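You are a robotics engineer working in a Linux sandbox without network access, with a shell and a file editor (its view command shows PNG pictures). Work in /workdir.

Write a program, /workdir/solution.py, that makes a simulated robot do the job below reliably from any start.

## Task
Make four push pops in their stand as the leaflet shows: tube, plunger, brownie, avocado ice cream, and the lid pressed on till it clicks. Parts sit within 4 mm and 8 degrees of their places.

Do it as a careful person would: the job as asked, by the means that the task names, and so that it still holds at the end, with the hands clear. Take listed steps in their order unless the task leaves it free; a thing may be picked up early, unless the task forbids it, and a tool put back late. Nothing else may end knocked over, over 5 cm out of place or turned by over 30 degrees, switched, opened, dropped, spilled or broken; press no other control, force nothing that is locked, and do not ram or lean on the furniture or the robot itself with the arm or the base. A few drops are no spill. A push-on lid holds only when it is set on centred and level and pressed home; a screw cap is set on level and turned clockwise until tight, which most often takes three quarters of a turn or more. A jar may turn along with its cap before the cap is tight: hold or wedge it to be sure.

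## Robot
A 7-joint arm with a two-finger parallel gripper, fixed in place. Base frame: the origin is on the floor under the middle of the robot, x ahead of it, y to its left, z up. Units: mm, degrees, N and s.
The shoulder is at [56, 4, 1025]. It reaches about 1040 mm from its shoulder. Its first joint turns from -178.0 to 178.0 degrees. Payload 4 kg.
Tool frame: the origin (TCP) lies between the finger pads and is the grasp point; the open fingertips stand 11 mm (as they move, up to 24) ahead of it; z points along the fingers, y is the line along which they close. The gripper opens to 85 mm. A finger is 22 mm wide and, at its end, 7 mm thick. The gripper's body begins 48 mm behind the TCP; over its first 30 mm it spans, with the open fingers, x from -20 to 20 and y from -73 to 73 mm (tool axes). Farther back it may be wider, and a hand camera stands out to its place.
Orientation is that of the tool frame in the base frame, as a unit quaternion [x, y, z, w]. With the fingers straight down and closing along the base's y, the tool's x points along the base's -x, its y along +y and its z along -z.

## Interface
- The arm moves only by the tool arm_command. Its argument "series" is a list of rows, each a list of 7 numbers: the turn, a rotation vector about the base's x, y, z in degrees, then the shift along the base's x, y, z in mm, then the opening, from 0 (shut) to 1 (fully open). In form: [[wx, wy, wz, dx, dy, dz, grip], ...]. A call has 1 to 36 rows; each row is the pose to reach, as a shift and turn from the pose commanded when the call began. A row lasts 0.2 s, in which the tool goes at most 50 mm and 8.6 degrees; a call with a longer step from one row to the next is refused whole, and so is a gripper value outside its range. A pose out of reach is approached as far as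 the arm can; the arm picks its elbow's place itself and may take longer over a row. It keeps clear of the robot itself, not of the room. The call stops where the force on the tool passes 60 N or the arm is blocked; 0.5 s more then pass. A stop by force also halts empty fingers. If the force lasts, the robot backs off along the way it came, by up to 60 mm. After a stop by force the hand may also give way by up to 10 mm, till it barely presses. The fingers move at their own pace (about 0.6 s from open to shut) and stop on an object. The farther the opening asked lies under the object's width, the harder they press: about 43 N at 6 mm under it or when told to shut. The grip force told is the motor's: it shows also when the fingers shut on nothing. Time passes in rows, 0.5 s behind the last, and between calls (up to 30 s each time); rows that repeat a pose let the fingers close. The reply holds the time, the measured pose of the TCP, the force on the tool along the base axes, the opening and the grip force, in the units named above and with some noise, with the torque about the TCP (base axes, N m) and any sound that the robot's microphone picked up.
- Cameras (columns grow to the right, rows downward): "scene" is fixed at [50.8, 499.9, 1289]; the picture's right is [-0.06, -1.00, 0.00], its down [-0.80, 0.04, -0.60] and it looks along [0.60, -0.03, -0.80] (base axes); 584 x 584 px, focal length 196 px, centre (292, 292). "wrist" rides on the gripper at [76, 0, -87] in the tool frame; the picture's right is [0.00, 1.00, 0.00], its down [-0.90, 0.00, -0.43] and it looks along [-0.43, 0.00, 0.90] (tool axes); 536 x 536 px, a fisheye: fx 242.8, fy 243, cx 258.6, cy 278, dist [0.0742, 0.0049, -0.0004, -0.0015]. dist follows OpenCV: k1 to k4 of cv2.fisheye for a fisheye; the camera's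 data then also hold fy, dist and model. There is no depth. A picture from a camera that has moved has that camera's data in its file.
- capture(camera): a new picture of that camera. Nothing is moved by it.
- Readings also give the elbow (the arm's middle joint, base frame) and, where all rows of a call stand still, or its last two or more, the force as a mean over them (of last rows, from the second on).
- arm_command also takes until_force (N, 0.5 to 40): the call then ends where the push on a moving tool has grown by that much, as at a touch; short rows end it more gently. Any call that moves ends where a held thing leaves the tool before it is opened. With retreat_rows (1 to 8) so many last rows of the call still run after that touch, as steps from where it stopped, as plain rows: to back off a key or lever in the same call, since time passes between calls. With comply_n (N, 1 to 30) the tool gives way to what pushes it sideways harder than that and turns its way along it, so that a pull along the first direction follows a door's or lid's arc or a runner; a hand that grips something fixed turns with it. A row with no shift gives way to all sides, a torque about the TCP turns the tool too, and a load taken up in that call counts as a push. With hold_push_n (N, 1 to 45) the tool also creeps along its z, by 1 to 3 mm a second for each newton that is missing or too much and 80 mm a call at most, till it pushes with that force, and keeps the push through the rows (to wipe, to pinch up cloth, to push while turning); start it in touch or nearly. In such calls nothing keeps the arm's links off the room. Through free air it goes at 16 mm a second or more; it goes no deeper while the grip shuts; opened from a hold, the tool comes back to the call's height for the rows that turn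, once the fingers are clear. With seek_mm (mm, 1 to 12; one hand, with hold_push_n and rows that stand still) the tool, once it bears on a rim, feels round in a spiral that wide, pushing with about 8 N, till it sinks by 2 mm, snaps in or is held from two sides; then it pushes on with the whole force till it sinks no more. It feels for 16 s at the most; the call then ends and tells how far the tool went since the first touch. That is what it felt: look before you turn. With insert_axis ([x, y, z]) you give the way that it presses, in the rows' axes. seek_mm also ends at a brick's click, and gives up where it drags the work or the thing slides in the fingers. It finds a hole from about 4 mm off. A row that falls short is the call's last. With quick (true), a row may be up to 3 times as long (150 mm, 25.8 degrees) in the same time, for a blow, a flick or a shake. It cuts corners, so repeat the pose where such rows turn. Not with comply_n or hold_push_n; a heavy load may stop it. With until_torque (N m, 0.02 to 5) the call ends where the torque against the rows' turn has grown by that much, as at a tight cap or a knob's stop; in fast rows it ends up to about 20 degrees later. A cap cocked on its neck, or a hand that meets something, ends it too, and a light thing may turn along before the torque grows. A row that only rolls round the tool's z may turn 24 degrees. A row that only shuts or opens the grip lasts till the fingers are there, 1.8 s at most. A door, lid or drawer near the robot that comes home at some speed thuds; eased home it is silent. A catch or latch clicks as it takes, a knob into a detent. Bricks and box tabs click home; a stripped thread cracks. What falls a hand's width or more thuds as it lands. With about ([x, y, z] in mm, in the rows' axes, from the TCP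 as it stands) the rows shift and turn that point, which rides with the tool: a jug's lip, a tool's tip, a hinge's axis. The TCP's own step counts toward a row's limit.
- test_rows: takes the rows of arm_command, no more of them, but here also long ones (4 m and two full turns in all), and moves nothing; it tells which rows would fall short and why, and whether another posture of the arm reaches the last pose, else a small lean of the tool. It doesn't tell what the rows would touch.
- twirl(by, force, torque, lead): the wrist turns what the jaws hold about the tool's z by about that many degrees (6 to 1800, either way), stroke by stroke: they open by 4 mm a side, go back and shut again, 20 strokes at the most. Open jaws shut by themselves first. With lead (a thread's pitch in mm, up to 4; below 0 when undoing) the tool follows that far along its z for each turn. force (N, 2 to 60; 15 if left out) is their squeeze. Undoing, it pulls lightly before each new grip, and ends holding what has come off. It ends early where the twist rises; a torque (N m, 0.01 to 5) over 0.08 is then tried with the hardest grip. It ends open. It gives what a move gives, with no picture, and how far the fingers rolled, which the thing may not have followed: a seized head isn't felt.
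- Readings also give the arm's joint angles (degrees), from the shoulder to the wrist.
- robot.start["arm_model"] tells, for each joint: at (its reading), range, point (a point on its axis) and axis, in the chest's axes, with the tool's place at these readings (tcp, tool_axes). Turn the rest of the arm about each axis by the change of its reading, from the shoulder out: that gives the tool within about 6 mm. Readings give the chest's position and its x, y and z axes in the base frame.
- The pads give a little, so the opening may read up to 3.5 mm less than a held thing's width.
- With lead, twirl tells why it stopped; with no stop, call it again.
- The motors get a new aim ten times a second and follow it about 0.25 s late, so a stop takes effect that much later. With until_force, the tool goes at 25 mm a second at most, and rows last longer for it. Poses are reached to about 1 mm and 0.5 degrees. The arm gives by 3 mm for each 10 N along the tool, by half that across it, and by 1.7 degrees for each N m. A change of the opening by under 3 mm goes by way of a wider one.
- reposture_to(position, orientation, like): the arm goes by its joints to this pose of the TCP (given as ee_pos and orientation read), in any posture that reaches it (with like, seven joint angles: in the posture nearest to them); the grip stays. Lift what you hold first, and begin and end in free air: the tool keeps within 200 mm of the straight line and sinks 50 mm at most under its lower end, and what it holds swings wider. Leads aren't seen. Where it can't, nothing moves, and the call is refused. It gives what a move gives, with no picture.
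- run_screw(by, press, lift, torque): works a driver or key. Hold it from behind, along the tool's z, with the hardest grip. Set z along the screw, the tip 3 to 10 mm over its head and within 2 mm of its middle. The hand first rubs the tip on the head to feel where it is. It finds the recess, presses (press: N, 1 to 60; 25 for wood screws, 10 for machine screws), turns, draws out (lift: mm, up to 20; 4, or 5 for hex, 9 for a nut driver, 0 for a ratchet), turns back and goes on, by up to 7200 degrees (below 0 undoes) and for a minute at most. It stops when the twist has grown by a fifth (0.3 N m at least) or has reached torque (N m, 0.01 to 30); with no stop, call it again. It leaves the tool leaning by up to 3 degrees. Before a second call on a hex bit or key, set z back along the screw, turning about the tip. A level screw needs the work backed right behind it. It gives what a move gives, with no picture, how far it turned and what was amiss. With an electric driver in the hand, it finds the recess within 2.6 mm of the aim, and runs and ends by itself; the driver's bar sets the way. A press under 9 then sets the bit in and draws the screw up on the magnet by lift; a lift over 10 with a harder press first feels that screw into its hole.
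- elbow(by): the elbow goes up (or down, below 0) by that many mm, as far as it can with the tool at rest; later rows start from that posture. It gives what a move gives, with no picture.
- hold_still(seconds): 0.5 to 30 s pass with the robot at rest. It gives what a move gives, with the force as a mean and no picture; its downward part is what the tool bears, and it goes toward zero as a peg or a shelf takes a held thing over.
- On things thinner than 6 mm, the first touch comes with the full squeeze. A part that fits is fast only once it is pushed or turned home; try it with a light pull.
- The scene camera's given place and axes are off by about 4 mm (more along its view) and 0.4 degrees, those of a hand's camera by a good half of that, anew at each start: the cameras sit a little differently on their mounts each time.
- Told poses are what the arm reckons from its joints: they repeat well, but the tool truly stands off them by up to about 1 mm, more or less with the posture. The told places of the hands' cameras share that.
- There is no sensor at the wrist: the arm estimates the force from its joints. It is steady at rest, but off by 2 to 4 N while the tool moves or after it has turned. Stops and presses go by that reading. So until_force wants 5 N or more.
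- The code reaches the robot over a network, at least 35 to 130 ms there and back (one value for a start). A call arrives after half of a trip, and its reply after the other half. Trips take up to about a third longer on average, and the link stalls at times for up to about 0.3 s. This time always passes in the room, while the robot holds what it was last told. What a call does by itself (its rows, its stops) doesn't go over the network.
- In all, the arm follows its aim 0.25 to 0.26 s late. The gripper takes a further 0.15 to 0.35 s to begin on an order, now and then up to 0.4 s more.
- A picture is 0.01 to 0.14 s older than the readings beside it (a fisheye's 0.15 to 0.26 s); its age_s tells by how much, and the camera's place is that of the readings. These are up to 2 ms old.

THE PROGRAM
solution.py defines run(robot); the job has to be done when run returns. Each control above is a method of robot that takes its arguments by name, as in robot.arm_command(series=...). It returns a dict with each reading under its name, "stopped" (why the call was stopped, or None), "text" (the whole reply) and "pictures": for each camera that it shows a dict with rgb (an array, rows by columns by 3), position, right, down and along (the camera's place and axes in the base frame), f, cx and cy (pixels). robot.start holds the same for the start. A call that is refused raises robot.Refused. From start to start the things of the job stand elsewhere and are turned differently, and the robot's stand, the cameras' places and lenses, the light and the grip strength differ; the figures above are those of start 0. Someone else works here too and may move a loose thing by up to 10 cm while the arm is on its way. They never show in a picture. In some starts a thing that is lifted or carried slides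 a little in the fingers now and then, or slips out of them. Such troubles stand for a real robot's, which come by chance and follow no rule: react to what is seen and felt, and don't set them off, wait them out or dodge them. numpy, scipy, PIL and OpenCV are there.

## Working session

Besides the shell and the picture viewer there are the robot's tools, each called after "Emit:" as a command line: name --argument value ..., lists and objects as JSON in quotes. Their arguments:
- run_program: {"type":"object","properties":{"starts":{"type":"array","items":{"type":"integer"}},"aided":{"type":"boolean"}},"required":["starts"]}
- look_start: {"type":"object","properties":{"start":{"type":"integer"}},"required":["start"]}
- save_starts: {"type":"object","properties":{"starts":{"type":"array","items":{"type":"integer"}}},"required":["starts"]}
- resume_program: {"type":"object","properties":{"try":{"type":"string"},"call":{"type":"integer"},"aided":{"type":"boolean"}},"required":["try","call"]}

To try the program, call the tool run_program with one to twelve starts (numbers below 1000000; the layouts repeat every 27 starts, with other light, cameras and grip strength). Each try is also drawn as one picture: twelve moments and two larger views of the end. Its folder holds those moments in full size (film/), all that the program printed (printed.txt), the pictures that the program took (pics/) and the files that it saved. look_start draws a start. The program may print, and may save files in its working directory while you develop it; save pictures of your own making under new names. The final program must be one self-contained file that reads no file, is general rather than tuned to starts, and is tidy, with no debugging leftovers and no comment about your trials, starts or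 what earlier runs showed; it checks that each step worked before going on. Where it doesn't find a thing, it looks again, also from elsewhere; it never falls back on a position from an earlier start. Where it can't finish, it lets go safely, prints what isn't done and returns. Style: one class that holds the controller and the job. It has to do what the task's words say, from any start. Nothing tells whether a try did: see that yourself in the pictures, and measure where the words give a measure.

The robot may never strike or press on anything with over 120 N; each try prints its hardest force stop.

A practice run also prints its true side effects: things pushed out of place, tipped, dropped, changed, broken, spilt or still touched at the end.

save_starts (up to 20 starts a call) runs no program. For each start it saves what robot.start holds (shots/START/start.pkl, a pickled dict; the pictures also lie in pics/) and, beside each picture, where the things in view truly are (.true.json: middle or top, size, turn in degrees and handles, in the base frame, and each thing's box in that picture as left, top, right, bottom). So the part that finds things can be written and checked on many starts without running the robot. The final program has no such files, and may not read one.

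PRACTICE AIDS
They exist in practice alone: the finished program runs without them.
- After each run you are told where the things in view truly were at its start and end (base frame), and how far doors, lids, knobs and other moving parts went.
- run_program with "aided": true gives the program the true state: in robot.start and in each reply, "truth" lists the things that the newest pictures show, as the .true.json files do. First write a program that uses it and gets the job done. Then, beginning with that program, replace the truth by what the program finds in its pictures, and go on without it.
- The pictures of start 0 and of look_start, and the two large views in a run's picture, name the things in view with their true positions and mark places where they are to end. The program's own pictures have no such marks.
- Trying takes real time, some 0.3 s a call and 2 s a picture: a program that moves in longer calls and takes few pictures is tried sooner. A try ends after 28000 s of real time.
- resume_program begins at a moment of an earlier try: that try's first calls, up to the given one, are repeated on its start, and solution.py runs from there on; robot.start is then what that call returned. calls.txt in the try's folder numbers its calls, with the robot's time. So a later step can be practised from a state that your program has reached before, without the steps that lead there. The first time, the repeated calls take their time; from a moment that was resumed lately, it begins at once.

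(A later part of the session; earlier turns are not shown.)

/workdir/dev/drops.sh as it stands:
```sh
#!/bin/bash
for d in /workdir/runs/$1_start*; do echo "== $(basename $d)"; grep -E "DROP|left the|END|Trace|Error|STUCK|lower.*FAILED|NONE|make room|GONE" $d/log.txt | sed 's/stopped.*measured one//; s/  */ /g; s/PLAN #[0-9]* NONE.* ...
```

```bash
cd /workdir; dev/drops.sh 020 30; grep -h "carry" runs/020*/log.txt | awk '{print $3,$8}' | sort | uniq -c | tr '\n' ';'
```

```text
== 020_start27
 #94 tube at [ -0 114 930] tilt 0 -> [ -1 114 855]/0
 #231 tube at [-72 52 935] tilt 0 -> [-103 123 765]/90
 #260 arm_command [''] z 889.5 F [0.9, -1.9, 0.7] w 37.9
 #295 tube at [-129 227 837] tilt 94 -> [-76 240 765]/90
 GONE #315 plunger [-133.6 200.7 761.8] [1.0, -0.01, 0.26] z 1005 
 #345 arm_command [''] z 846.8 F [-1.7, -0.7, -0.1] w 38.4
 lower #382 FAILED [ 0.3 0.1 20.7] [-1.8, -1.8, -0.6]
 #425 tube at [150 261 841] tilt 102 -> [-141 173 765]/90 [148 237 765]/90
 GONE #445 tube [ 62.3 -191 778.3] [1.0, -0.12, 1.21] z 1005 
 #563 tube at [-99 104 860] tilt 63 -> [-118 285 770]/81
 #598 tube at [-20 17 960] tilt 15 -> [ -67 -144 774]/71
 #729 tube at [-69 224 837] tilt 94 -> [ -67 -144 774]/71 [ -9 370 765]/90
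 GONE #848 tube [ -69.5 -143.8 794.2] [0.76, 0.04, 1.48] z 890 t[ 2.8 -0.6 774 ]/71 b[-23.3 31.2 751
 #1092 tube at [-61 90 945] tilt 45 -> [ -67 -144 774]/71 [-79 80 777]/0
 #1211 tube at [-57 47 959] tilt 0 -> [ -67 -144 774]/71 [-106 114 765]/90
 #1366 tube at [-111 125 838] tilt 84 -> [ -67 -144 774]/71 [-84 128 765]/90
 #1497 tube at [-95 158 853] tilt 83 -> [ -67 -144 774]/71 [-97 145 765]/90
END [0, 0, 1, 1] calls 1622 t 2541.8 real 3220 MB 377
== 020_start28
 #59 tube at [ 0 113 930] tilt 0 -> [ -1 114 855]/0
 #172 tube at [ 26 87 959] tilt 0 -> [ 74 11 765]/90
 #207 tube at [-51 126 960] tilt 0 -> [-91 151 774]/70
 GONE #225 plunger [-129.4 171.2 761.7] [1.0, -0.07, 0.72] z 1005 p[ 17.4 -27 753 ]/74
 GONE #406 tube [ 74.2 40.3 792.5] [1.0, -0.0, 1.61] z 1005 t[ -0.3 -29.7 765 ]/90
 #664 tube at [-48 62 959] tilt 37 -> [-77 127 771]/79
 #809 tube at [-57 123 924] tilt 89 -> [-80 132 768]/83 [-182 -126 25]/90
NONE
 NOTE make room None
NONE
 NOTE make room None
 #1227 plunger at [123 300 831] tilt 74 -> [177 315 753]/74
 #1429 brownie at [ 84 -73 820] tilt 0 -> [ 76 -57 751]/0
END [0, 0, 2, 2] calls 1576 t 2476.2 real 3296 MB 370
== 020_start29
 #61 tube at [ 69 214 846] tilt 0 -> [ 44 272 765]/90
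 GONE #86 tube [-110.3 238 777 ] [1.0, -0.05, 0.7] z 812 
 #603 brownie at [ -45 -131 936] tilt 0 -> [ -64 -137 759]/149
 #638 brownie at [ -7 -101 935] tilt 0 -> [ -0 -114 893]/52
 seat #701 brownie 0 STUCK [ 0.1 -0.1 893.2] tilt 51 sc 0.68
 #806 brownie at [ -0 114 972] tilt 0 -> [ 1 115 844]/180
 #919 ice cream at [ 114 -263 824] tilt 0 -> [ 123 -264 755]/0
 #994 ice cream at [-159 -218 824] tilt 0 -> [-159 -223 759]/0
 #1198 lid at [ 30 80 928] tilt 0 -> 
 #1233 lid at [ 5 -30 946] tilt 0 -> 
 seat #1308 lid 1 STUCK [ 5 3.6 894.7] tilt 14 sc 0.61
 lower #1350 FAILED [ 0.1 -1.1 3.1] [1.3, -1.7, 1.0]
 lower #1411 FAILED [ 1.4 -1.2 8.8] [-0.2, 0.3, 0.1]
 lower #1478 FAILED [0.6 0.9 8.6] [-0.4, 0.6, 2.0]
 lower #1543 FAILED [-0.3 -0.7 12.7] [-0.7, -0.2, 1.0]
END [4, 4, 5, 5] calls 1566 t 2270.4 real 3160 MB 348
== 020_start30
 GONE #51 tube [-58.5 212.3 777 ] [1.0, -0.03, 0.81] z 812 t[ 29.7 -6.2 777 ]/0
 #123 tube at [ 47 180 924] tilt 0 -> [ 87 271 765]/90
 #226 tube at [120 140 854] tilt 0 -> [135 211 765]/90
 #329 plunger at [ 42 129 935] tilt 70 -> [134 180 776]/180
 #593 brownie at [ 78 -107 894] tilt 0 -> [ 70 -80 751]/0
 #740 brownie at [ 5 104 956] tilt 0 -> [ -1 115 892]/66
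 seat #839 brownie 3 STUCK [ -0.6 0 891.9] tilt 65 sc 0.70
 #865 arm_command [''] z 918.5 F [0.8, -0.3, 0.1] w 27.6
 GONE #900 lid [ 10.7 295.1 745.5] [1.0, 0.2, 0.61] z 846 
 #937 brownie at [ 28 203 870] tilt 0 -> [ 24 199 751]/180
 #1075 brownie at [-71 140 896] tilt 0 -> [-112 140 751]/180
 #1211 brownie at [ -0 114 971] tilt 0 -> [-439 -157 21]/90
 #1315 ice cream at [-111 -221 824] tilt 0 -> [-110 -224 759]/0
 #1350 ice cream at [-13 9 934] tilt 0 -> [-110 -43 755]/180
 #1422 lid at [ 5 162 928] tilt 0 -> 
 lower #1473 FAILED [ 1.1 -1.6 7.8] [0.4, 1.3, 0.7]
 #1514 lid at [-18 37 928] tilt 0 -> 
END [4, 4, 4, 2] calls 1529 t 2117.5 real 2921 MB 356
== 020_start31
 #96 tube at [ -0 38 930] tilt 0 -> [ -0 38 855]/0
 #316 plunger at [-198 -8 838] tilt 65 -> [-344 -45 36]/180
 #465 plunger at [ -1 168 960] tilt 53 -> [115 341 776]/180 [-344 -45 36]/180
 #578 plunger at [ 32 308 815] tilt 174 -> [ 51 284 776]/180 [-344 -45 36]/180
 #613 plunger at [ 46 274 822] tilt 152 -> [112 263 762]/90 [-344 -45 36]/180
 GONE #633 lid [107 262 745.5] [1.0, 0.09, 0.57] z 1005 p[ 4.8 0.9 762 ]/90
 #958 lid at [ 50 97 928] tilt 0 -> 
 lower #1014 FAILED [-0.1 -3.1 8.5] [0.6, 0.7, 1.4]
 #1092 lid at [-28 9 926] tilt 0 -> 
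 #1353 lid at [-44 164 927] tilt 0 -> 
 #1474 lid at [-52 266 838] tilt 80 -> 
END [1, 4, 5, 5] calls 1587 t 2307.6 real 3254 MB 365
== 020_start5
 #95 tube at [ -4 102 960] tilt 0 -> [ -4 101 929]/0
NONE
 NOTE make room None
NONE
 NOTE make room None
 lower #553 FAILED [ 0.1 0.6 43.6] [-0.3, -0.2, -1.0]
 #642 plunger at [-118 46 877] tilt 0 -> [-99 46 752]/74
 #677 plunger at [-74 29 922] tilt 13 -> [-103 74 753]/74 [-88 8 753]/74
 GONE #695 plunger [-68.8 41.6 761.8] [0.99, 0.03, 0.0] z 1005 p[-19.4 -33.1 753 ]/74
 GONE #719 ice cream [-92.7 -87.9 755 ] [0.71, 0.29, 0.1] z 791 a[ 1.7 -2.6 755 ]/0
 lower #797 FAILED [-0.8 0.6 44.2] [0.2, -0.5, 0.0]
 #838 plunger at [-18 132 976] tilt 14 -> [-912 442 13]/74
 #873 plunger at [ 5 225 862] tilt 76 -> [-53 180 753]/74 [-912 442 13]/74
 lower #954 FAILED [-0.7 0 45.2] [0.8, -0.6, 0.8]
 #995 plunger at [-141 136 834] tilt 75 -> [-102 82 753]/74 [-912 442 13]/74
 #1031 plunger at [-79 190 915] tilt 81 -> [-126 241 776]/180 [-912 442 13]/74
 #1068 plunger at [107 205 831] tilt 74 -> [ 88 85 753]/74 [-912 442 13]/74
 #1103 plunger at [-61 162 935] tilt 75 -> [ 65 157 752]/74 [-912 442 13]/74
 lower #1345 FAILED [-1.1 0.8 45.2] [-0.5, -1.1, 1.2]
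END [0, 1, 1, 1] calls 1578 t 2373.2 real 3029 MB 362
      2 HUB ;     34 low 0.0;     39 low 1.0;     11 low 2.0;      1 low 7.0;
```

```bash
cd /workdir && ls && wc -l src/*.py && cat build.sh && cat dev/tail.py && cat src/00_head.py
```

```text
build.sh
dev
pics
runs
shots
solution.py
src
start0
v
  178 src/00_head.py
  292 src/10_optics.py
  144 src/20_arm.py
   35 src/30_class.py
  457 src/40_see.py
  287 src/50_move.py
  336 src/60_job.py
 1729 total
#!/bin/bash
cd /workdir; cat src/*.py > dev/sol.py
if [ -n "$1" ]; then cat dev/sol.py "$@" > solution.py; fi


# ---- development logging ----
import pickle, time, traceback
np.set_printoptions(precision=1, suppress=True, linewidth=200)
LOG = open('log.txt', 'w'); EV = []
def log(*a): print(*a, file=LOG, flush=True)
class Spy:
    def __init__(s, r): s.r = r; s.start = {**pickle.load(open('/workdir/shots/0/start.pkl', 'rb')), **{k: v for k, v in r.start.items() if v is not None and (k != 'pictures' or 'wrist' in v)}} if r.start.get('t', 1) else r.start; s.Refused = r.Refused; s.n = 0; s.pic = 0; s.truth = None
    def __getattr__(s, name):
        def call(**kw):
            s.n += 1
            try: o = getattr(s.r, name)(**kw)
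            except s.r.Refused as e: log('  #%d REFUSED' % s.n, name, str(e)[:200]); raise
            if name == 'capture': s.pic = s.n; s.truth = o.get('truth'); return o
            ex = [l[:160] for l in o['text'].split('\n') if l.split(':')[0] not in ('t','ee_pos','orientation','wrist_force','torque','width','gripper_force','joint angles','elbow','chest position','chest axes','mean force','stops so far') and 'joints allow' not in l]
            if ex: log('  #%d' % s.n, name, ex, 'z', o['ee_pos'][2], 'F', o['wrist_force'], 'w', o['width'])
            return o
        return call
def lean_of(h): return round(float(np.degrees(np.arctan2(h.axis[0], -h.axis[2]))), 1)
POSES = {}
class Dev(PushPopMaker):
    def uv(s, p): return ((p - s.stand.centre) @ turn(s.stand.yaw * UP)).round(1)
    def ev(s, tag, view, *parts): EV.append((tag, view.no, view.eye.copy(), view.axes, [(p.kind, p.centre.copy(), p.axis.copy()) for p in parts]))
    def view_of(s, p): v = super().view_of(p); v.no = s.robot.pic; POSES[v.no] = (s.position, s.axes, s.width); TRUTH[v.no] = s.robot.truth; return v
    def near(s, c, r=30): return ' '.join('%s%s/%d' % (t['name'].replace('push pop ', '')[0], s.uv(t['centre'] - c * [1, 1, 0] + s.stand.centre), t['tilt']) for t in s.robot.truth or [] if np.linalg.norm((t['centre'] - c)[:2]) < r)
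    def take_stock(s, views):
        old = list(s.loose); super().take_stock(views); new = [p for p in s.loose if not any(p is q for q in old)]
        log('STOCK #%d' % s.robot.n, len(views), 'missing', [s.missing(k) for k in SEATS], 'min score', min([round(p.score, 2) for p in new] + [1]))
        for p in new:
            if len(new) < 4 or p.score < .45 or (p.kind != 'plunger' and p.axis[2] < 1 - 1e-4): log('    found', p.kind, s.uv(p.centre), 'tilt %.0f sc %.2f' % (angle(p.axis, UP), p.score), s.near(p.centre, 40))
        for v in views: s.ev('stock', v, *s.loose)
    def next_plan(s, kind, sockets):
        t = time.time(); pickle.dump({k: v for k, v in vars(s).items() if k != 'robot'}, open('state%04d.pkl' % s.robot.n, 'wb'))
        p = super().next_plan(kind, sockets)
        log('PLAN #%d' % s.robot.n, 'NONE' if p is None else '%s %s -> %s cost %.1f lean %s w %d+%d tilt %.0f' % (p.pick.part.kind, s.uv(p.pick.part.centre), p.put.part.socket if p.put.part.socket is not None else s.uv(p.put.part.centre), p.cost, lean_of(p.pick.held), p.pick.width, p.pick.play, angle(p.pick.pose[1][:, 2], -UP)), '%.0fs' % (time.time() - t))
        return p
    def confirm(s, view, part):
        o = super().confirm(view, part)
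        if o is None: log('  GONE #%d' % view.no, part.kind, s.uv(part.centre), np.round(s.agreement(view, part), 2).tolist(), 'z %.0f' % s.position[2], s.near(part.centre, 40)); s.ev('gone', view, part)
        return o
    def grip(s, pick, part):
        super().grip(pick, part); log('  grip #%d' % s.robot.n, 'w', s.width, s.held and s.held.centre - pick.held.centre)
    def pick_up(s, pick):
        c = pick.part.beside.centre.copy(); o = super().pick_up(pick)
        log('  pick #%d' % s.robot.n, o or 'FAILED', 'corr', pick.part.beside.centre - c, 'w', s.width); return o
    def measure_held(s, view, held):
        d = view.depth.copy(); o = super().measure_held(view, held); v = Record(**{**vars(view), 'depth': d}); P = [carried(h, (s.position, s.axes)) for h in (o, held)]
        big = np.linalg.norm(o.centre - held.centre) > 2.2 or angle(o.axis, held.axis) > 2
        log('  held #%d' % view.no, 'SLID' * int(big), o.centre - held.centre, 'lean %.1f' % (lean_of(o) - lean_of(held)), np.round(s.agreement(v, P[0]), 2).tolist(), 'z %.1f' % P[0].centre[2], s.near(P[0].centre - 32 * P[0].axis * (o.kind == 'plunger'))); s.ev('held', view, *P); return o
    def stand_shift(s, view):
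        o = super().stand_shift(view); log('    shift #%d' % view.no, 'NOTE none' if o is None else o); return o
    def mouth(s, views, socket):
        o = super().mouth(views, socket); log('  sit #0 mouth', s.uv(np.r_[o, 0])[:2] - [0, SOCKETS[socket]], 'e 0 c 0'); return o
    def press_lid(s, p): super().press_lid(p); log('  NOTE pressed', s.clicked)
    def follow_stand(s):
        c = s.stand.centre; super().follow_stand(); log('  NOTE stand', s.stand.centre - c)
    def centre_on(s, pose):
        n = s.robot.n; e = s.position - pose[0]; super().centre_on(pose); log('  centre', e, s.robot.n - n, s.position - pose[0])
    def lower(s, put):
        o = super().lower(put); log('  lower #%d' % s.robot.n, o or 'FAILED', s.position - put.pose[0], s.reply['wrist_force']); return o
    def short_cut(s, put):
        t = time.time(); o = s.way = super().short_cut(put); s.took = time.time() - t; return o
    def carry(s, route, put):
        j = s.joints; o = super().carry(route, put)
        for p, a in s.way or []: j = follow(j, p - s.shoulder, a)
        log('  carry #%d' % s.robot.n, *(['low', len(s.way), 'top', round(max(p[2] for p, a in s.way) - s.way[-1][0][2]), 'dj', np.abs(j - s.joints).max().round(), 'j3', s.joints[2]] if s.way else ['HUB']), '%.1fs' % s.took); return o
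    def make_room(s, kind):
        p = super().make_room(kind); log('  NOTE make room', p and p.pick.part.kind); return p
    def bring_over(s, route, put):
        o = super().bring_over(route, put)
        if o is not put: log('  bring #%d' % s.robot.n, 'REPLANNED' if o else 'FAILED', 'w', s.width)
        return o
    def sitting(s, views, kind, socket):
        o = super().sitting(views, kind, socket); log('  sit #%d' % s.robot.n, kind, s.uv(o[0].centre)[:2] - [0, SOCKETS[socket]], 'e %.2f c %.2f' % o[1:])
        for v in views: s.ev('seat', v, o[0])
        return o
    def inspect(s, kind, socket):
        n = len(s.seated[socket]); o = super().inspect(kind, socket); c = s.spot(0, SOCKETS[socket], 0)
        log('  seat #%d' % s.robot.n, kind, socket, 'ok' if len(s.seated[socket]) > n else 'STUCK %s tilt %.0f sc %.2f' % (s.uv(s.loose[-1].centre - c + s.stand.centre), angle(s.loose[-1].axis, UP), s.loose[-1].score) if o else 'ABSENT', s.near(c))
        return o
TRUTH = {}
def finish(m, t):
    log('END', [len(p) for p in m.seated], 'calls', m.robot.n, 't', m.reply['t'], 'real %.0f' % (time.time() - t), 'MB', __import__('resource').getrusage(0).ru_maxrss // 1024)
    for n, o in (('ev', EV), ('poses', POSES), ('truth', TRUTH)): pickle.dump(o, open(n + '.pkl', 'wb'))
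def run(robot):
    m = Dev(Spy(robot)); t = time.time()
    try: m.work()
    except Exception: log(traceback.format_exc()); print('CRASH')
    finish(m, t)
"""Assembles four push pops in their stand: tubes, plungers, brownies, ice cream, lids.

Lengths are in mm and angles in degrees. A part is a centre and an axis; a tool pose is
a position and a matrix whose columns are the tool's axes.
"""
from types import SimpleNamespace as Record

import cv2
import numpy as np
from scipy.spatial.transform import Rotation

UP, LEVEL = np.eye(3)[2], np.eye(3)[:2]

# Heights of the table and of what stands on it.
TABLE, TRAY_FLOOR, RACK_TOP, SOCKET_FLOOR, SOCKET_RIM, TUBE_RIM = 740, 744, 780, 818, 832, 892
SOCKETS = np.array([-114.0, -38.0, 38.0, 114.0])

# Each part is made of cylinders (from, to, radius) along its axis; the first is gripped.
SHAPES = {
    "tube": [(-37.0, 37.0, 25.0)],
    "plunger": [(-4.0, 4.0, 21.5), (-68.0, -4.0, 3.5)],
    "brownie": [(-11.0, 11.0, 20.7)],
    "ice cream": [(-15.0, 15.0, 20.8)],
    "lid": [(-5.5, 5.5, 28.5)],
}
EDGE_RADII = {"brownie": 2.5, "ice cream": 2.5}
LID_DOME = 7.0
# The height of each part's centre in a finished push pop, in the order of assembly.
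SEATS = {"tube": 855.0, "plunger": 829.0, "brownie": 844.0, "ice cream": 870.0, "lid": 886.5}
FILLINGS = ("plunger", "brownie", "ice cream")
# The parts whose colour does not set them off from the tray.
PALE = ("tube", "plunger")
# How far along a part's axis, from its centre, the fingers reach.
FINGER_LEVELS = {"tube": 14.0, "plunger": -4.5, "brownie": -3.0, "ice cream": -2.0, "lid": -2.5}
# By what a part may be held to shift it on the table.
HOLDS = {"tube": ("rim", "foot", "faces"), "plunger": ("rim", "stick", "faces"), "brownie": ("rim", "foot", "faces"),
         "ice cream": ("rim", "foot", "faces"), "lid": ("rim", "foot")}
# How far from its resting pose a part that is being turned over may be let go.
TOPPLES = {"tube": 25.0, "plunger": 40.0, "lid": 70.0}
# The angles between the fingers and a part's axis at which grips are tried.
LEANS = np.arange(-175.0, 181.0, 5.0)
# The height of the TCP between places, and how far over a place it stops to look.
TRAVEL, HOVER = 1005.0, 75.0

# Where the tool goes to look over the table: ahead of and left of the stand, yaw, height.
SURVEY = [(0, -76, 90, 965), (20, 100, 60, 1005), (20, 290, 20, 1005), (30, -80, 0, 1005), (40, -260, -10, 1005),
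          (-140, -250, -80, 1005), (-210, -280, -150, 1005), (-140, -40, -140, 1005), (-240, 30, -100, 1005),
          (-150, 170, -110, 1005), (-150, 350, -90, 1005), (0, 76, -90, 965)]

# The arm: each joint's axis, the link that follows it, and the range in which it works well.
HINGES = np.array([(0, 0, 1), (0, 1, 0), (0, 0, -1), (0, 1, 0), (0, 0, -1), (0, 1, 0), (0, 0, -1)], float)
LINKS = np.array([(0, 0, 0), (0, -11.8, 0), (0, 0, 420.8), (0, 12.8, 0), (0, 0, 314.4), (0, 0, 0), (0, 0, 309.5)])
JOINT_RANGE = np.array([(-170, -120, -170, 18, -170, -113, -170), (170, 120, 170, 141, 170, 113, 170)])
# How far the elbow is swung aside from straight up.
SWIVELS = (0.0, -25.0, 25.0)

# From the logarithms of red, green and blue to lightness, warmth and greenness.
TONES = np.float32([[1 / 3, 1, -0.5], [1 / 3, 0, 1], [1 / 3, -1, -0.5]])

# Scores, out of 1, that mark how far a part seen in the pictures is believed.
LIKELY, DOUBTFUL, SURE = 0.3, 0.44, 0.53


def dot(a, b):
    return np.einsum("...i,...i", a, b)


def length(v):
    return np.sqrt(dot(v, v))


def unit(v):
    return v / (length(v)[..., None] + 1e-12)


def heading(degrees):
    """The level unit vector at this angle from the base's x."""
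    a = np.radians(degrees)
    return np.stack([np.cos(a), np.sin(a), np.zeros_like(a)], -1)


def bearing(v):
    return np.degrees(np.arctan2(v[..., 1], v[..., 0]))


def wrap(degrees):
    return (degrees + 180.0) % 360.0 - 180.0


def angle(a, b):
    return np.degrees(np.arccos(np.clip(dot(a, b), -1, 1)))


def ramp(value, zero, one):
    return np.clip((value - zero) / (one - zero), 0, 1)


def turn(vector):
    """The matrices of rotation vectors."""
    return Rotation.from_rotvec(np.reshape(vector, (-1, 3)), degrees=True).as_matrix().reshape(*np.shape(vector), 3)


def turn_between(start, end):
    return Rotation.from_matrix(end @ start.T).as_rotvec(degrees=True)


def swing(a, b):
    """The rotation vector of the shortest turn from direction a to b."""
    return unit(np.cross(a, b)) * angle(a, b)[..., None]


def across(axis):
    """Two directions at right angles to an axis and to each other."""
    first = unit(np.cross(axis, [0.48, 0.36, -0.8]))
    return first, np.cross(axis, first)


def fingers_down(yaw):
    """Tool axes with the fingers straight down and the camera toward this bearing."""
    x = heading(yaw)
    return np.stack([x, heading(yaw - 90.0), 0 * x - UP], -1)


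def tool_yaw(axes):
    """The bearing of the camera once the tool is swung upright."""
    return bearing((turn(swing(axes[..., 2], -UP)) @ axes)[..., 0])


def fingertip(opening):
    """How far the fingertips stand ahead of the TCP."""
    return np.interp(opening, [0, 25, 43, 60, 72, 85], [24.3, 23.8, 22.0, 19.0, 15.7, 11.0])


def finger_sections(opening):
    """Cuts through one finger from its tip to the palm: half x, inner y, outer y, z."""
    tip, half = fingertip(opening), opening / 2
    knuckle = 57 + 0.19 * opening
    return np.array([[11, half, half + 7.5, tip], [11, half, half + 14, tip - 6],
                     [13.5, half, half + 31, tip - 42], [20, half - 3, half + 32, tip - 46],
                     [20, half - 15, knuckle, -60], [20, 0, knuckle - 6, -98]])


def block(centre, axes, half):
    return Record(centre=np.array(centre, float), axes=axes, half=np.array(half, float))


def margin(points, slab):
    """How far within the outline of a level block each point lies, seen from above."""
    return (slab.half - np.abs((points - slab.centre) @ slab.axes))[..., :2].min(-1)


def rods(part):
    """A part as solids for distance()."""
    return [Record(centre=part.centre + part.axis * (low + high) / 2, axis=part.axis,
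                   half=np.array([radius, (high - low) / 2]))
            for low, high, radius in SHAPES[part.kind]]


def apart(part, others):
    return all(length(other.centre - part.centre) > 25 for other in others)


def distance(points, solids):
    """Signed distance from each point to the nearest of these blocks and rods."""
    columns = np.ascontiguousarray(points.reshape(-1, 3).T, np.float32)
    nearest = np.full(columns.shape[1], 999, np.float32)
    for solid in solids:
        offset = columns - np.float32(solid.centre)[:, None]
        if len(solid.half) == 3:
            reach = np.abs(np.float32(solid.axes.T) @ offset)
        else:
            along = np.float32(solid.axis) @ offset
            reach = np.stack([np.sqrt(np.maximum(sum(offset * offset) - along * along, 0)), np.abs(along)])
        beyond = reach - np.float32(solid.half)[:, None]
        nearest = np.minimum(nearest, np.sqrt(sum(np.maximum(beyond, 0) ** 2)) + np.minimum(beyond.max(0), 0))
    return nearest.reshape(points.shape[:-1])
```

```bash
cd /workdir && cat src/60_job.py
```

```text
    # Keeping track of the table

    def survey_views(self, turned=0.0):
        return [self.look_from(self.hub(self.spot(ahead, left, 0), self.stand.yaw + yaw + turned, height))
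                for ahead, left, yaw, height in SURVEY]

    def views_round(self, point, offsets=((-150, 0), (-30, -110), (40, 0), (-30, 110)), height=TRAVEL):
        """Views from these places ahead of and left of a point, as the robot faces it."""
        self.set_opening(85)
        yaw = bearing(point - self.shoulder)
        return [self.look_from(self.hub(point + turn(yaw * UP) @ [*offset, 0], yaw, height)) for offset in offsets]

    def get_bearings(self):
        """Find the stand, then everything round it."""
        views = [self.view_of(picture) for picture in self.robot.start["pictures"].values()]
        for sweep in (0.0, 45.0, -45.0, 90.0, -90.0):
            if self.sight_stand(views):
                views = [self.look_from(self.hub(self.spot(-70, 0, 0), self.stand.yaw, 1080))]
                if self.find_stand(views):
                    break
            views.append(self.look_from(self.hub(self.shoulder + 400 * heading(sweep), sweep, 1120)))
        else:
            return False
        self.wood = views[0].wood
        views += self.survey_views()
        self.calibrate(views)
        self.find_fixtures(views)
        self.take_full_stock(views)
        self.find_clutter(views)
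        return True

    def follow_stand(self):
        """Find the stand anew, near where it was."""
        views = [self.look_from(self.hub(self.spot(-70, left, 0), self.stand.yaw, 1030)) for left in (-90, 0, 90)]
        if self.find_stand(views):
            for view in views:
                self.situate(view)
            self.fit_stand(views)

    def trusted(self):
        return [part for part in self.loose if part.score > DOUBTFUL]

    def missing(self, kind):
        return len(SOCKETS) - sum(part.kind == kind for part in sum(self.seated, self.trusted()))

    def take_stock(self, views):
        self.loose = self.trusted()
        for kind in reversed(SEATS):
            self.loose += self.find_parts(views, kind, self.missing(kind), self.parts())

    def take_full_stock(self, views):
        """Find all parts on the table anew; an unclear one gets a close look, and then counts for less if still so."""
        on_stand = self.loose = [part for part in self.loose if self.socket_under(part) is not None]
        self.take_stock(views)
        for _ in range(4):
            unclear = [part for part in self.loose if part.score < SURE and apart(part, self.phantoms + on_stand)]
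            if not unclear:
                break
            self.forget(unclear[0])
            self.take_stock(self.views_round(unclear[0].centre))
            if apart(unclear[0], [part for part in self.loose if part.score > SURE]):
                self.phantoms.append(unclear[0])
            self.take_stock(views)

    def socket_under(self, part):
        """The socket that a loose part lies over, if any."""
        gaps = [length((part.centre - self.spot(0, left, 0))[:2]) for left in SOCKETS]
        return int(np.argmin(gaps)) if min(gaps) < 45 and part.centre[2] > SOCKET_FLOOR else None

    def forget(self, part):
        self.loose = [other for other in self.loose if other is not part]

    def still_there(self, part):
        """Look at a part and its neighbours; note the part's pose, forget what is gone, and tell if all is as it was."""
        view, unchanged = self.look(), True
        for other in [other for other in self.trusted() if other is not part] + [part]:
            seen = self.confirm(view, other) if length(other.centre - part.centre) < 220 else other
            if seen is None:
                self.forget(other)
                self.phantoms.append(other)
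                unchanged = False
            elif other is part:
                unchanged &= length(seen.centre - part.centre) < 4 and angle(seen.axis, part.axis) < 5
                part.centre, part.axis = seen.centre, seen.axis
        return unchanged

    def look_again(self, around=None):
        """Look for the missing parts round a point and, failing that, all over the table and on the stand."""
        if around is not None:
            self.take_stock(self.views_round(around))
        if around is None or any(map(self.missing, SEATS)):
            self.set_opening(85)
            views = self.survey_views(self.random.uniform(-25, 25))
            if self.stand_shift(views[0]) is None:
                self.follow_stand()
            self.take_full_stock(views)
        for kind in SEATS:
            for socket in range(len(SOCKETS)):
                if self.missing(kind) and kind in self.handled:
                    self.inspect(kind, socket)

    # Handling the parts

    def holds(self, width):
        return abs(self.width - width + 1) < 4

    def recover(self, point):
        """Lay down what the fingers still hold, and look for it there or else round this point."""
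        self.withdraw()
        if self.held and self.width > self.opening + 3:
            point = self.set_aside()
        self.held = None
        self.look_again(point)

    def pick_up(self, pick):
        """Grip a part and lift it; False if it has moved or did not come along."""
        part, route, count = pick.part.beside, pick.route, len(self.loose)
        self.set_opening(85)
        if self.travel(route[0], pick.swivel) and self.still_there(part):
            self.opening = pick.width + pick.play
            if self.move(*route[1:]):
                if self.still_there(part):
                    self.grip(pick, part)
                if self.move(route[-1]) and self.held and self.holds(pick.width):
                    return True
                self.move(*route[::-1])
            self.mishaps.append(pick.pose)
        if len(self.loose) < count:
            self.recover(part.centre)
        return False

    def grip(self, pick, part):
        """From over a part, go down, shut the fingers on it if it is still there, and rise a little."""
        pose = matched(pick.pose, pick.held, part)
        arrived = self.move(raised(pose, 30)) and self.move(pose, step=5, until_force=9)
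        if not arrived and length(self.position - pose[0]) > 2:
            self.forget(part)
        elif self.still_there(part):
            self.forget(part)
            self.handled.add(part.kind)
            self.clicked = False
            self.set_opening(pick.width - 12)
            if self.holds(pick.width):
                self.held = in_tool(part, (self.position, self.axes))
                self.held.centre[1], self.held.axis = pick.held.centre[1], pick.held.axis
            else:
                self.set_opening(pick.width + pick.play)
        self.move(raised(self.aim, 30), step=12)

    def line_up(self, put):
        """Look at the held part and the stand; the tool pose at which to let go, and whether the stand is in place."""
        view = self.look()
        self.held = self.measure_held(view, self.held)
        seen = np.zeros(3) if put.part.socket is None else self.stand_shift(view)
        shift = np.zeros(3) if seen is None else seen
        pose = matched(put.pose, self.held, Record(centre=put.part.centre + shift, axis=put.part.axis))
        return lifted(pose, put.lift + shift[2] - lowest_tip(*pose, put.width) if put.lift else -0.5), seen is not None

    def carry(self, route, put):
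        """Take the held part from the end of a route to over its place: straight there, or else by the hubs."""
        way = self.short_cut(put)
        if way:
            return self.move(*way)
        return self.move(*route[::-1]) and self.travel(put.route[0], put.swivel) and self.move(*put.route[1:])

    def bring_over(self, route, put):
        """Carry the held part to over its place, planning anew if it has slid or the stand has moved; else None."""
        for attempt in range(4):
            if not (put and self.carry(route, put) and self.holds(put.width)):
                break
            pose, stand_in_place = self.line_up(put)
            as_planned = angle(self.held.axis, put.held.axis) < 3 and length(pose[0] - put.pose[0]) < 6
            if as_planned and (stand_in_place or attempt > 0):
                put.pose = pose
                return put
            route = put.route
            if not stand_in_place:
                self.move(*route[::-1])
                self.follow_stand()
                route, put.part = [self.aim], self.seat(put.part.kind, put.part.socket)
            puts = self.options(put.part, present_grip(put.part, self.held, put.width), put.play, put.lift)
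            put = None
            while put is None and puts.cost.min() < np.inf:
                put = self.cheapest(puts, 0, 10 * pose[1], self.held)
        return None

    def lower(self, put):
        """Lower the held part into its place; False if it meets something on the way or is lost."""
        pose, capping = put.pose, put.part.kind == "lid" and put.part.socket is not None
        self.move(lifted(pose, HOVER), lifted(pose, 40), step=20)
        for _ in range(3):
            if not (self.move(lifted(pose, 20), step=5, until_force=9) and self.holds(put.width)):
                break
            pose = self.line_up(put)[0]
            if angle(pose[1][:, 2], put.pose[1][:, 2]) > 8:
                break
            self.centre_on(lifted(pose, 16))
            arrived = self.move(lifted(self.aim, -16 - 6 * capping), step=3, until_force=15 if capping else 7)
            if arrived and put.lift:
                self.centre_on(pose)
            if self.clicked or self.position[2] - pose[0][2] < (8 if put.part.socket is None else 3):
                return True
        return False

    def press_lid(self, pose):
        """Press a lid that was let go at this pose home with the shut fingers."""
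        touching = lifted(pose, TUBE_RIM + LID_DOME - lowest_tip(*pose, 0))
        self.move(lifted(touching, 20))
        self.set_opening(0)
        self.move(lifted(touching, -15), step=3, until_force=28)
        self.move(lifted(touching, 20), step=15)

    def put_down(self, plan):
        """Bring the held part to its place, on the table or in a socket, let it go and see where it is."""
        kind, socket = plan.put.part.kind, plan.put.part.socket
        put = self.bring_over(plan.pick.route, plan.put)
        if put is None or not self.lower(put):
            self.mishaps.append(plan.put.pose)
            self.recover(self.position)
            return
        self.set_opening(put.width + put.play)
        self.held = None
        self.move(raised(self.aim, 30), step=15)
        if kind == "lid" and socket is not None and not self.clicked:
            self.press_lid(put.pose)
        self.move(*put.route[::-1])
        if socket is None or not self.inspect(kind, socket):
            self.look_again(put.part.centre)

    def set_aside(self):
        """Lay the held part on a free spot of the table, just as it is held; give that spot."""
        spot = self.free_spots(self.held)[0]
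        hub = self.hub(spot, self.stand.yaw + 90)
        self.travel(hub)
        part = carried(self.held, hub)
        lowest = min(outer_points(part)[:, 2].min(), hub[0][2] - 27)
        self.move(lifted(hub, TABLE + 30 - lowest), step=20)
        self.move(lifted(hub, TABLE - lowest), step=5, until_force=7)
        self.set_opening(self.width + 16)
        self.held = None
        self.withdraw()
        return spot

    def inspect(self, kind, socket):
        """Look at a socket and note a new part there, as seated or else as loose; False if there is none."""
        for attempt in range(2):
            seat = self.spot(0, SOCKETS[socket], SEATS[kind] if kind == "tube" else TUBE_RIM)
            views = self.views_round(seat, [(-25, 0), (-110, 0)], 965)
            shifts = [self.stand_shift(view) for view in views]
            if attempt or any(shift is not None for shift in shifts):
                break
            self.follow_stand()
        for view, shift in zip(views, shifts):
            view.eye = view.eye if shift is None else view.eye - shift
        part, edges, colour = self.sitting(views, kind, socket)
        faulty = (kind == "lid" and not self.clicked) or (kind == "tube" and self.closed_on_top(views, part))
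        if socket in self.sockets_for(kind) and edges > 0.5 and colour > 0.45 and not faulty:
            self.seated[socket].append(part)
            if kind != "lid":
                self.seated[socket][0].centre[:2] = self.mouth(views, socket)
            return True
        part = self.perched(views + self.views_round(seat, [(-60, -70), (-60, 70)], 975), kind, seat)
        if part:
            self.loose.append(part)
        return part is not None

    # The job

    def sockets_for(self, kind):
        return [socket for socket, parts in enumerate(self.seated) if len(parts) == list(SEATS).index(kind)]

    def best_move(self, parts, kind, sockets):
        """The plan that takes one of these parts to a free socket, or by a detour if that is much easier."""
        blocked = [self.socket_under(part) for part in self.loose]
        places = [self.put_options(kind, socket) for socket in sockets if socket not in blocked]
        plan = self.plan(parts, places)
        if not places or (plan and plan.cost < 3.5):
            return plan
        for part in parts:
            detour = self.detour(part, places)
            if detour and (plan is None or detour.cost + 0.5 < plan.cost):
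                return detour
        return plan

    def next_plan(self, kind, sockets):
        """The best next move: a part that lies on the stand comes before those on the table."""
        parts = [part for part in self.loose if part.kind == kind]
        for part in parts:
            if self.socket_under(part) is not None:
                self.forget(part)
                plan = self.best_move([part], kind, sockets)
                self.loose.append(part)
                if plan:
                    return plan
        return self.best_move(parts, kind, sockets)

    def make_room(self, kind):
        """The plan that takes away a neighbour of a part which the hand can't get at."""
        gaps = [(length(other.centre - part.centre), other) for part in self.trusted() for other in self.trusted()
                if part.kind == kind != other.kind]
        for gap, other in sorted(gaps, key=lambda entry: entry[0]):
            plan = gap < 80 and self.detour(other, [self.put_options(other.kind, 0)])
            if plan:
                return plan
        return None

    def assemble(self):
        for kind in SEATS:
            surveys = 0
            for _ in range(20):
                sockets = self.sockets_for(kind)
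                if not sockets or surveys > 2:
                    break
                plan = self.next_plan(kind, sockets) or (self.make_room(kind) if surveys else None)
                if plan is None:
                    surveys += 1
                    self.look_again()
                elif self.pick_up(plan.pick):
                    self.put_down(plan)

    def work(self):
        try:
            if self.get_bearings():
                self.assemble()
        except self.robot.Refused as refusal:
            print("The robot refused a move:", refusal)
            if self.held:
                self.withdraw()
                self.set_aside()
        for number, parts in enumerate(self.seated, 1):
            if len(parts) < len(SEATS):
                print(f"Not done: push pop {number} lacks its {', '.join(list(SEATS)[len(parts):])}.")


def run(robot):
    PushPopMaker(robot).work()
```

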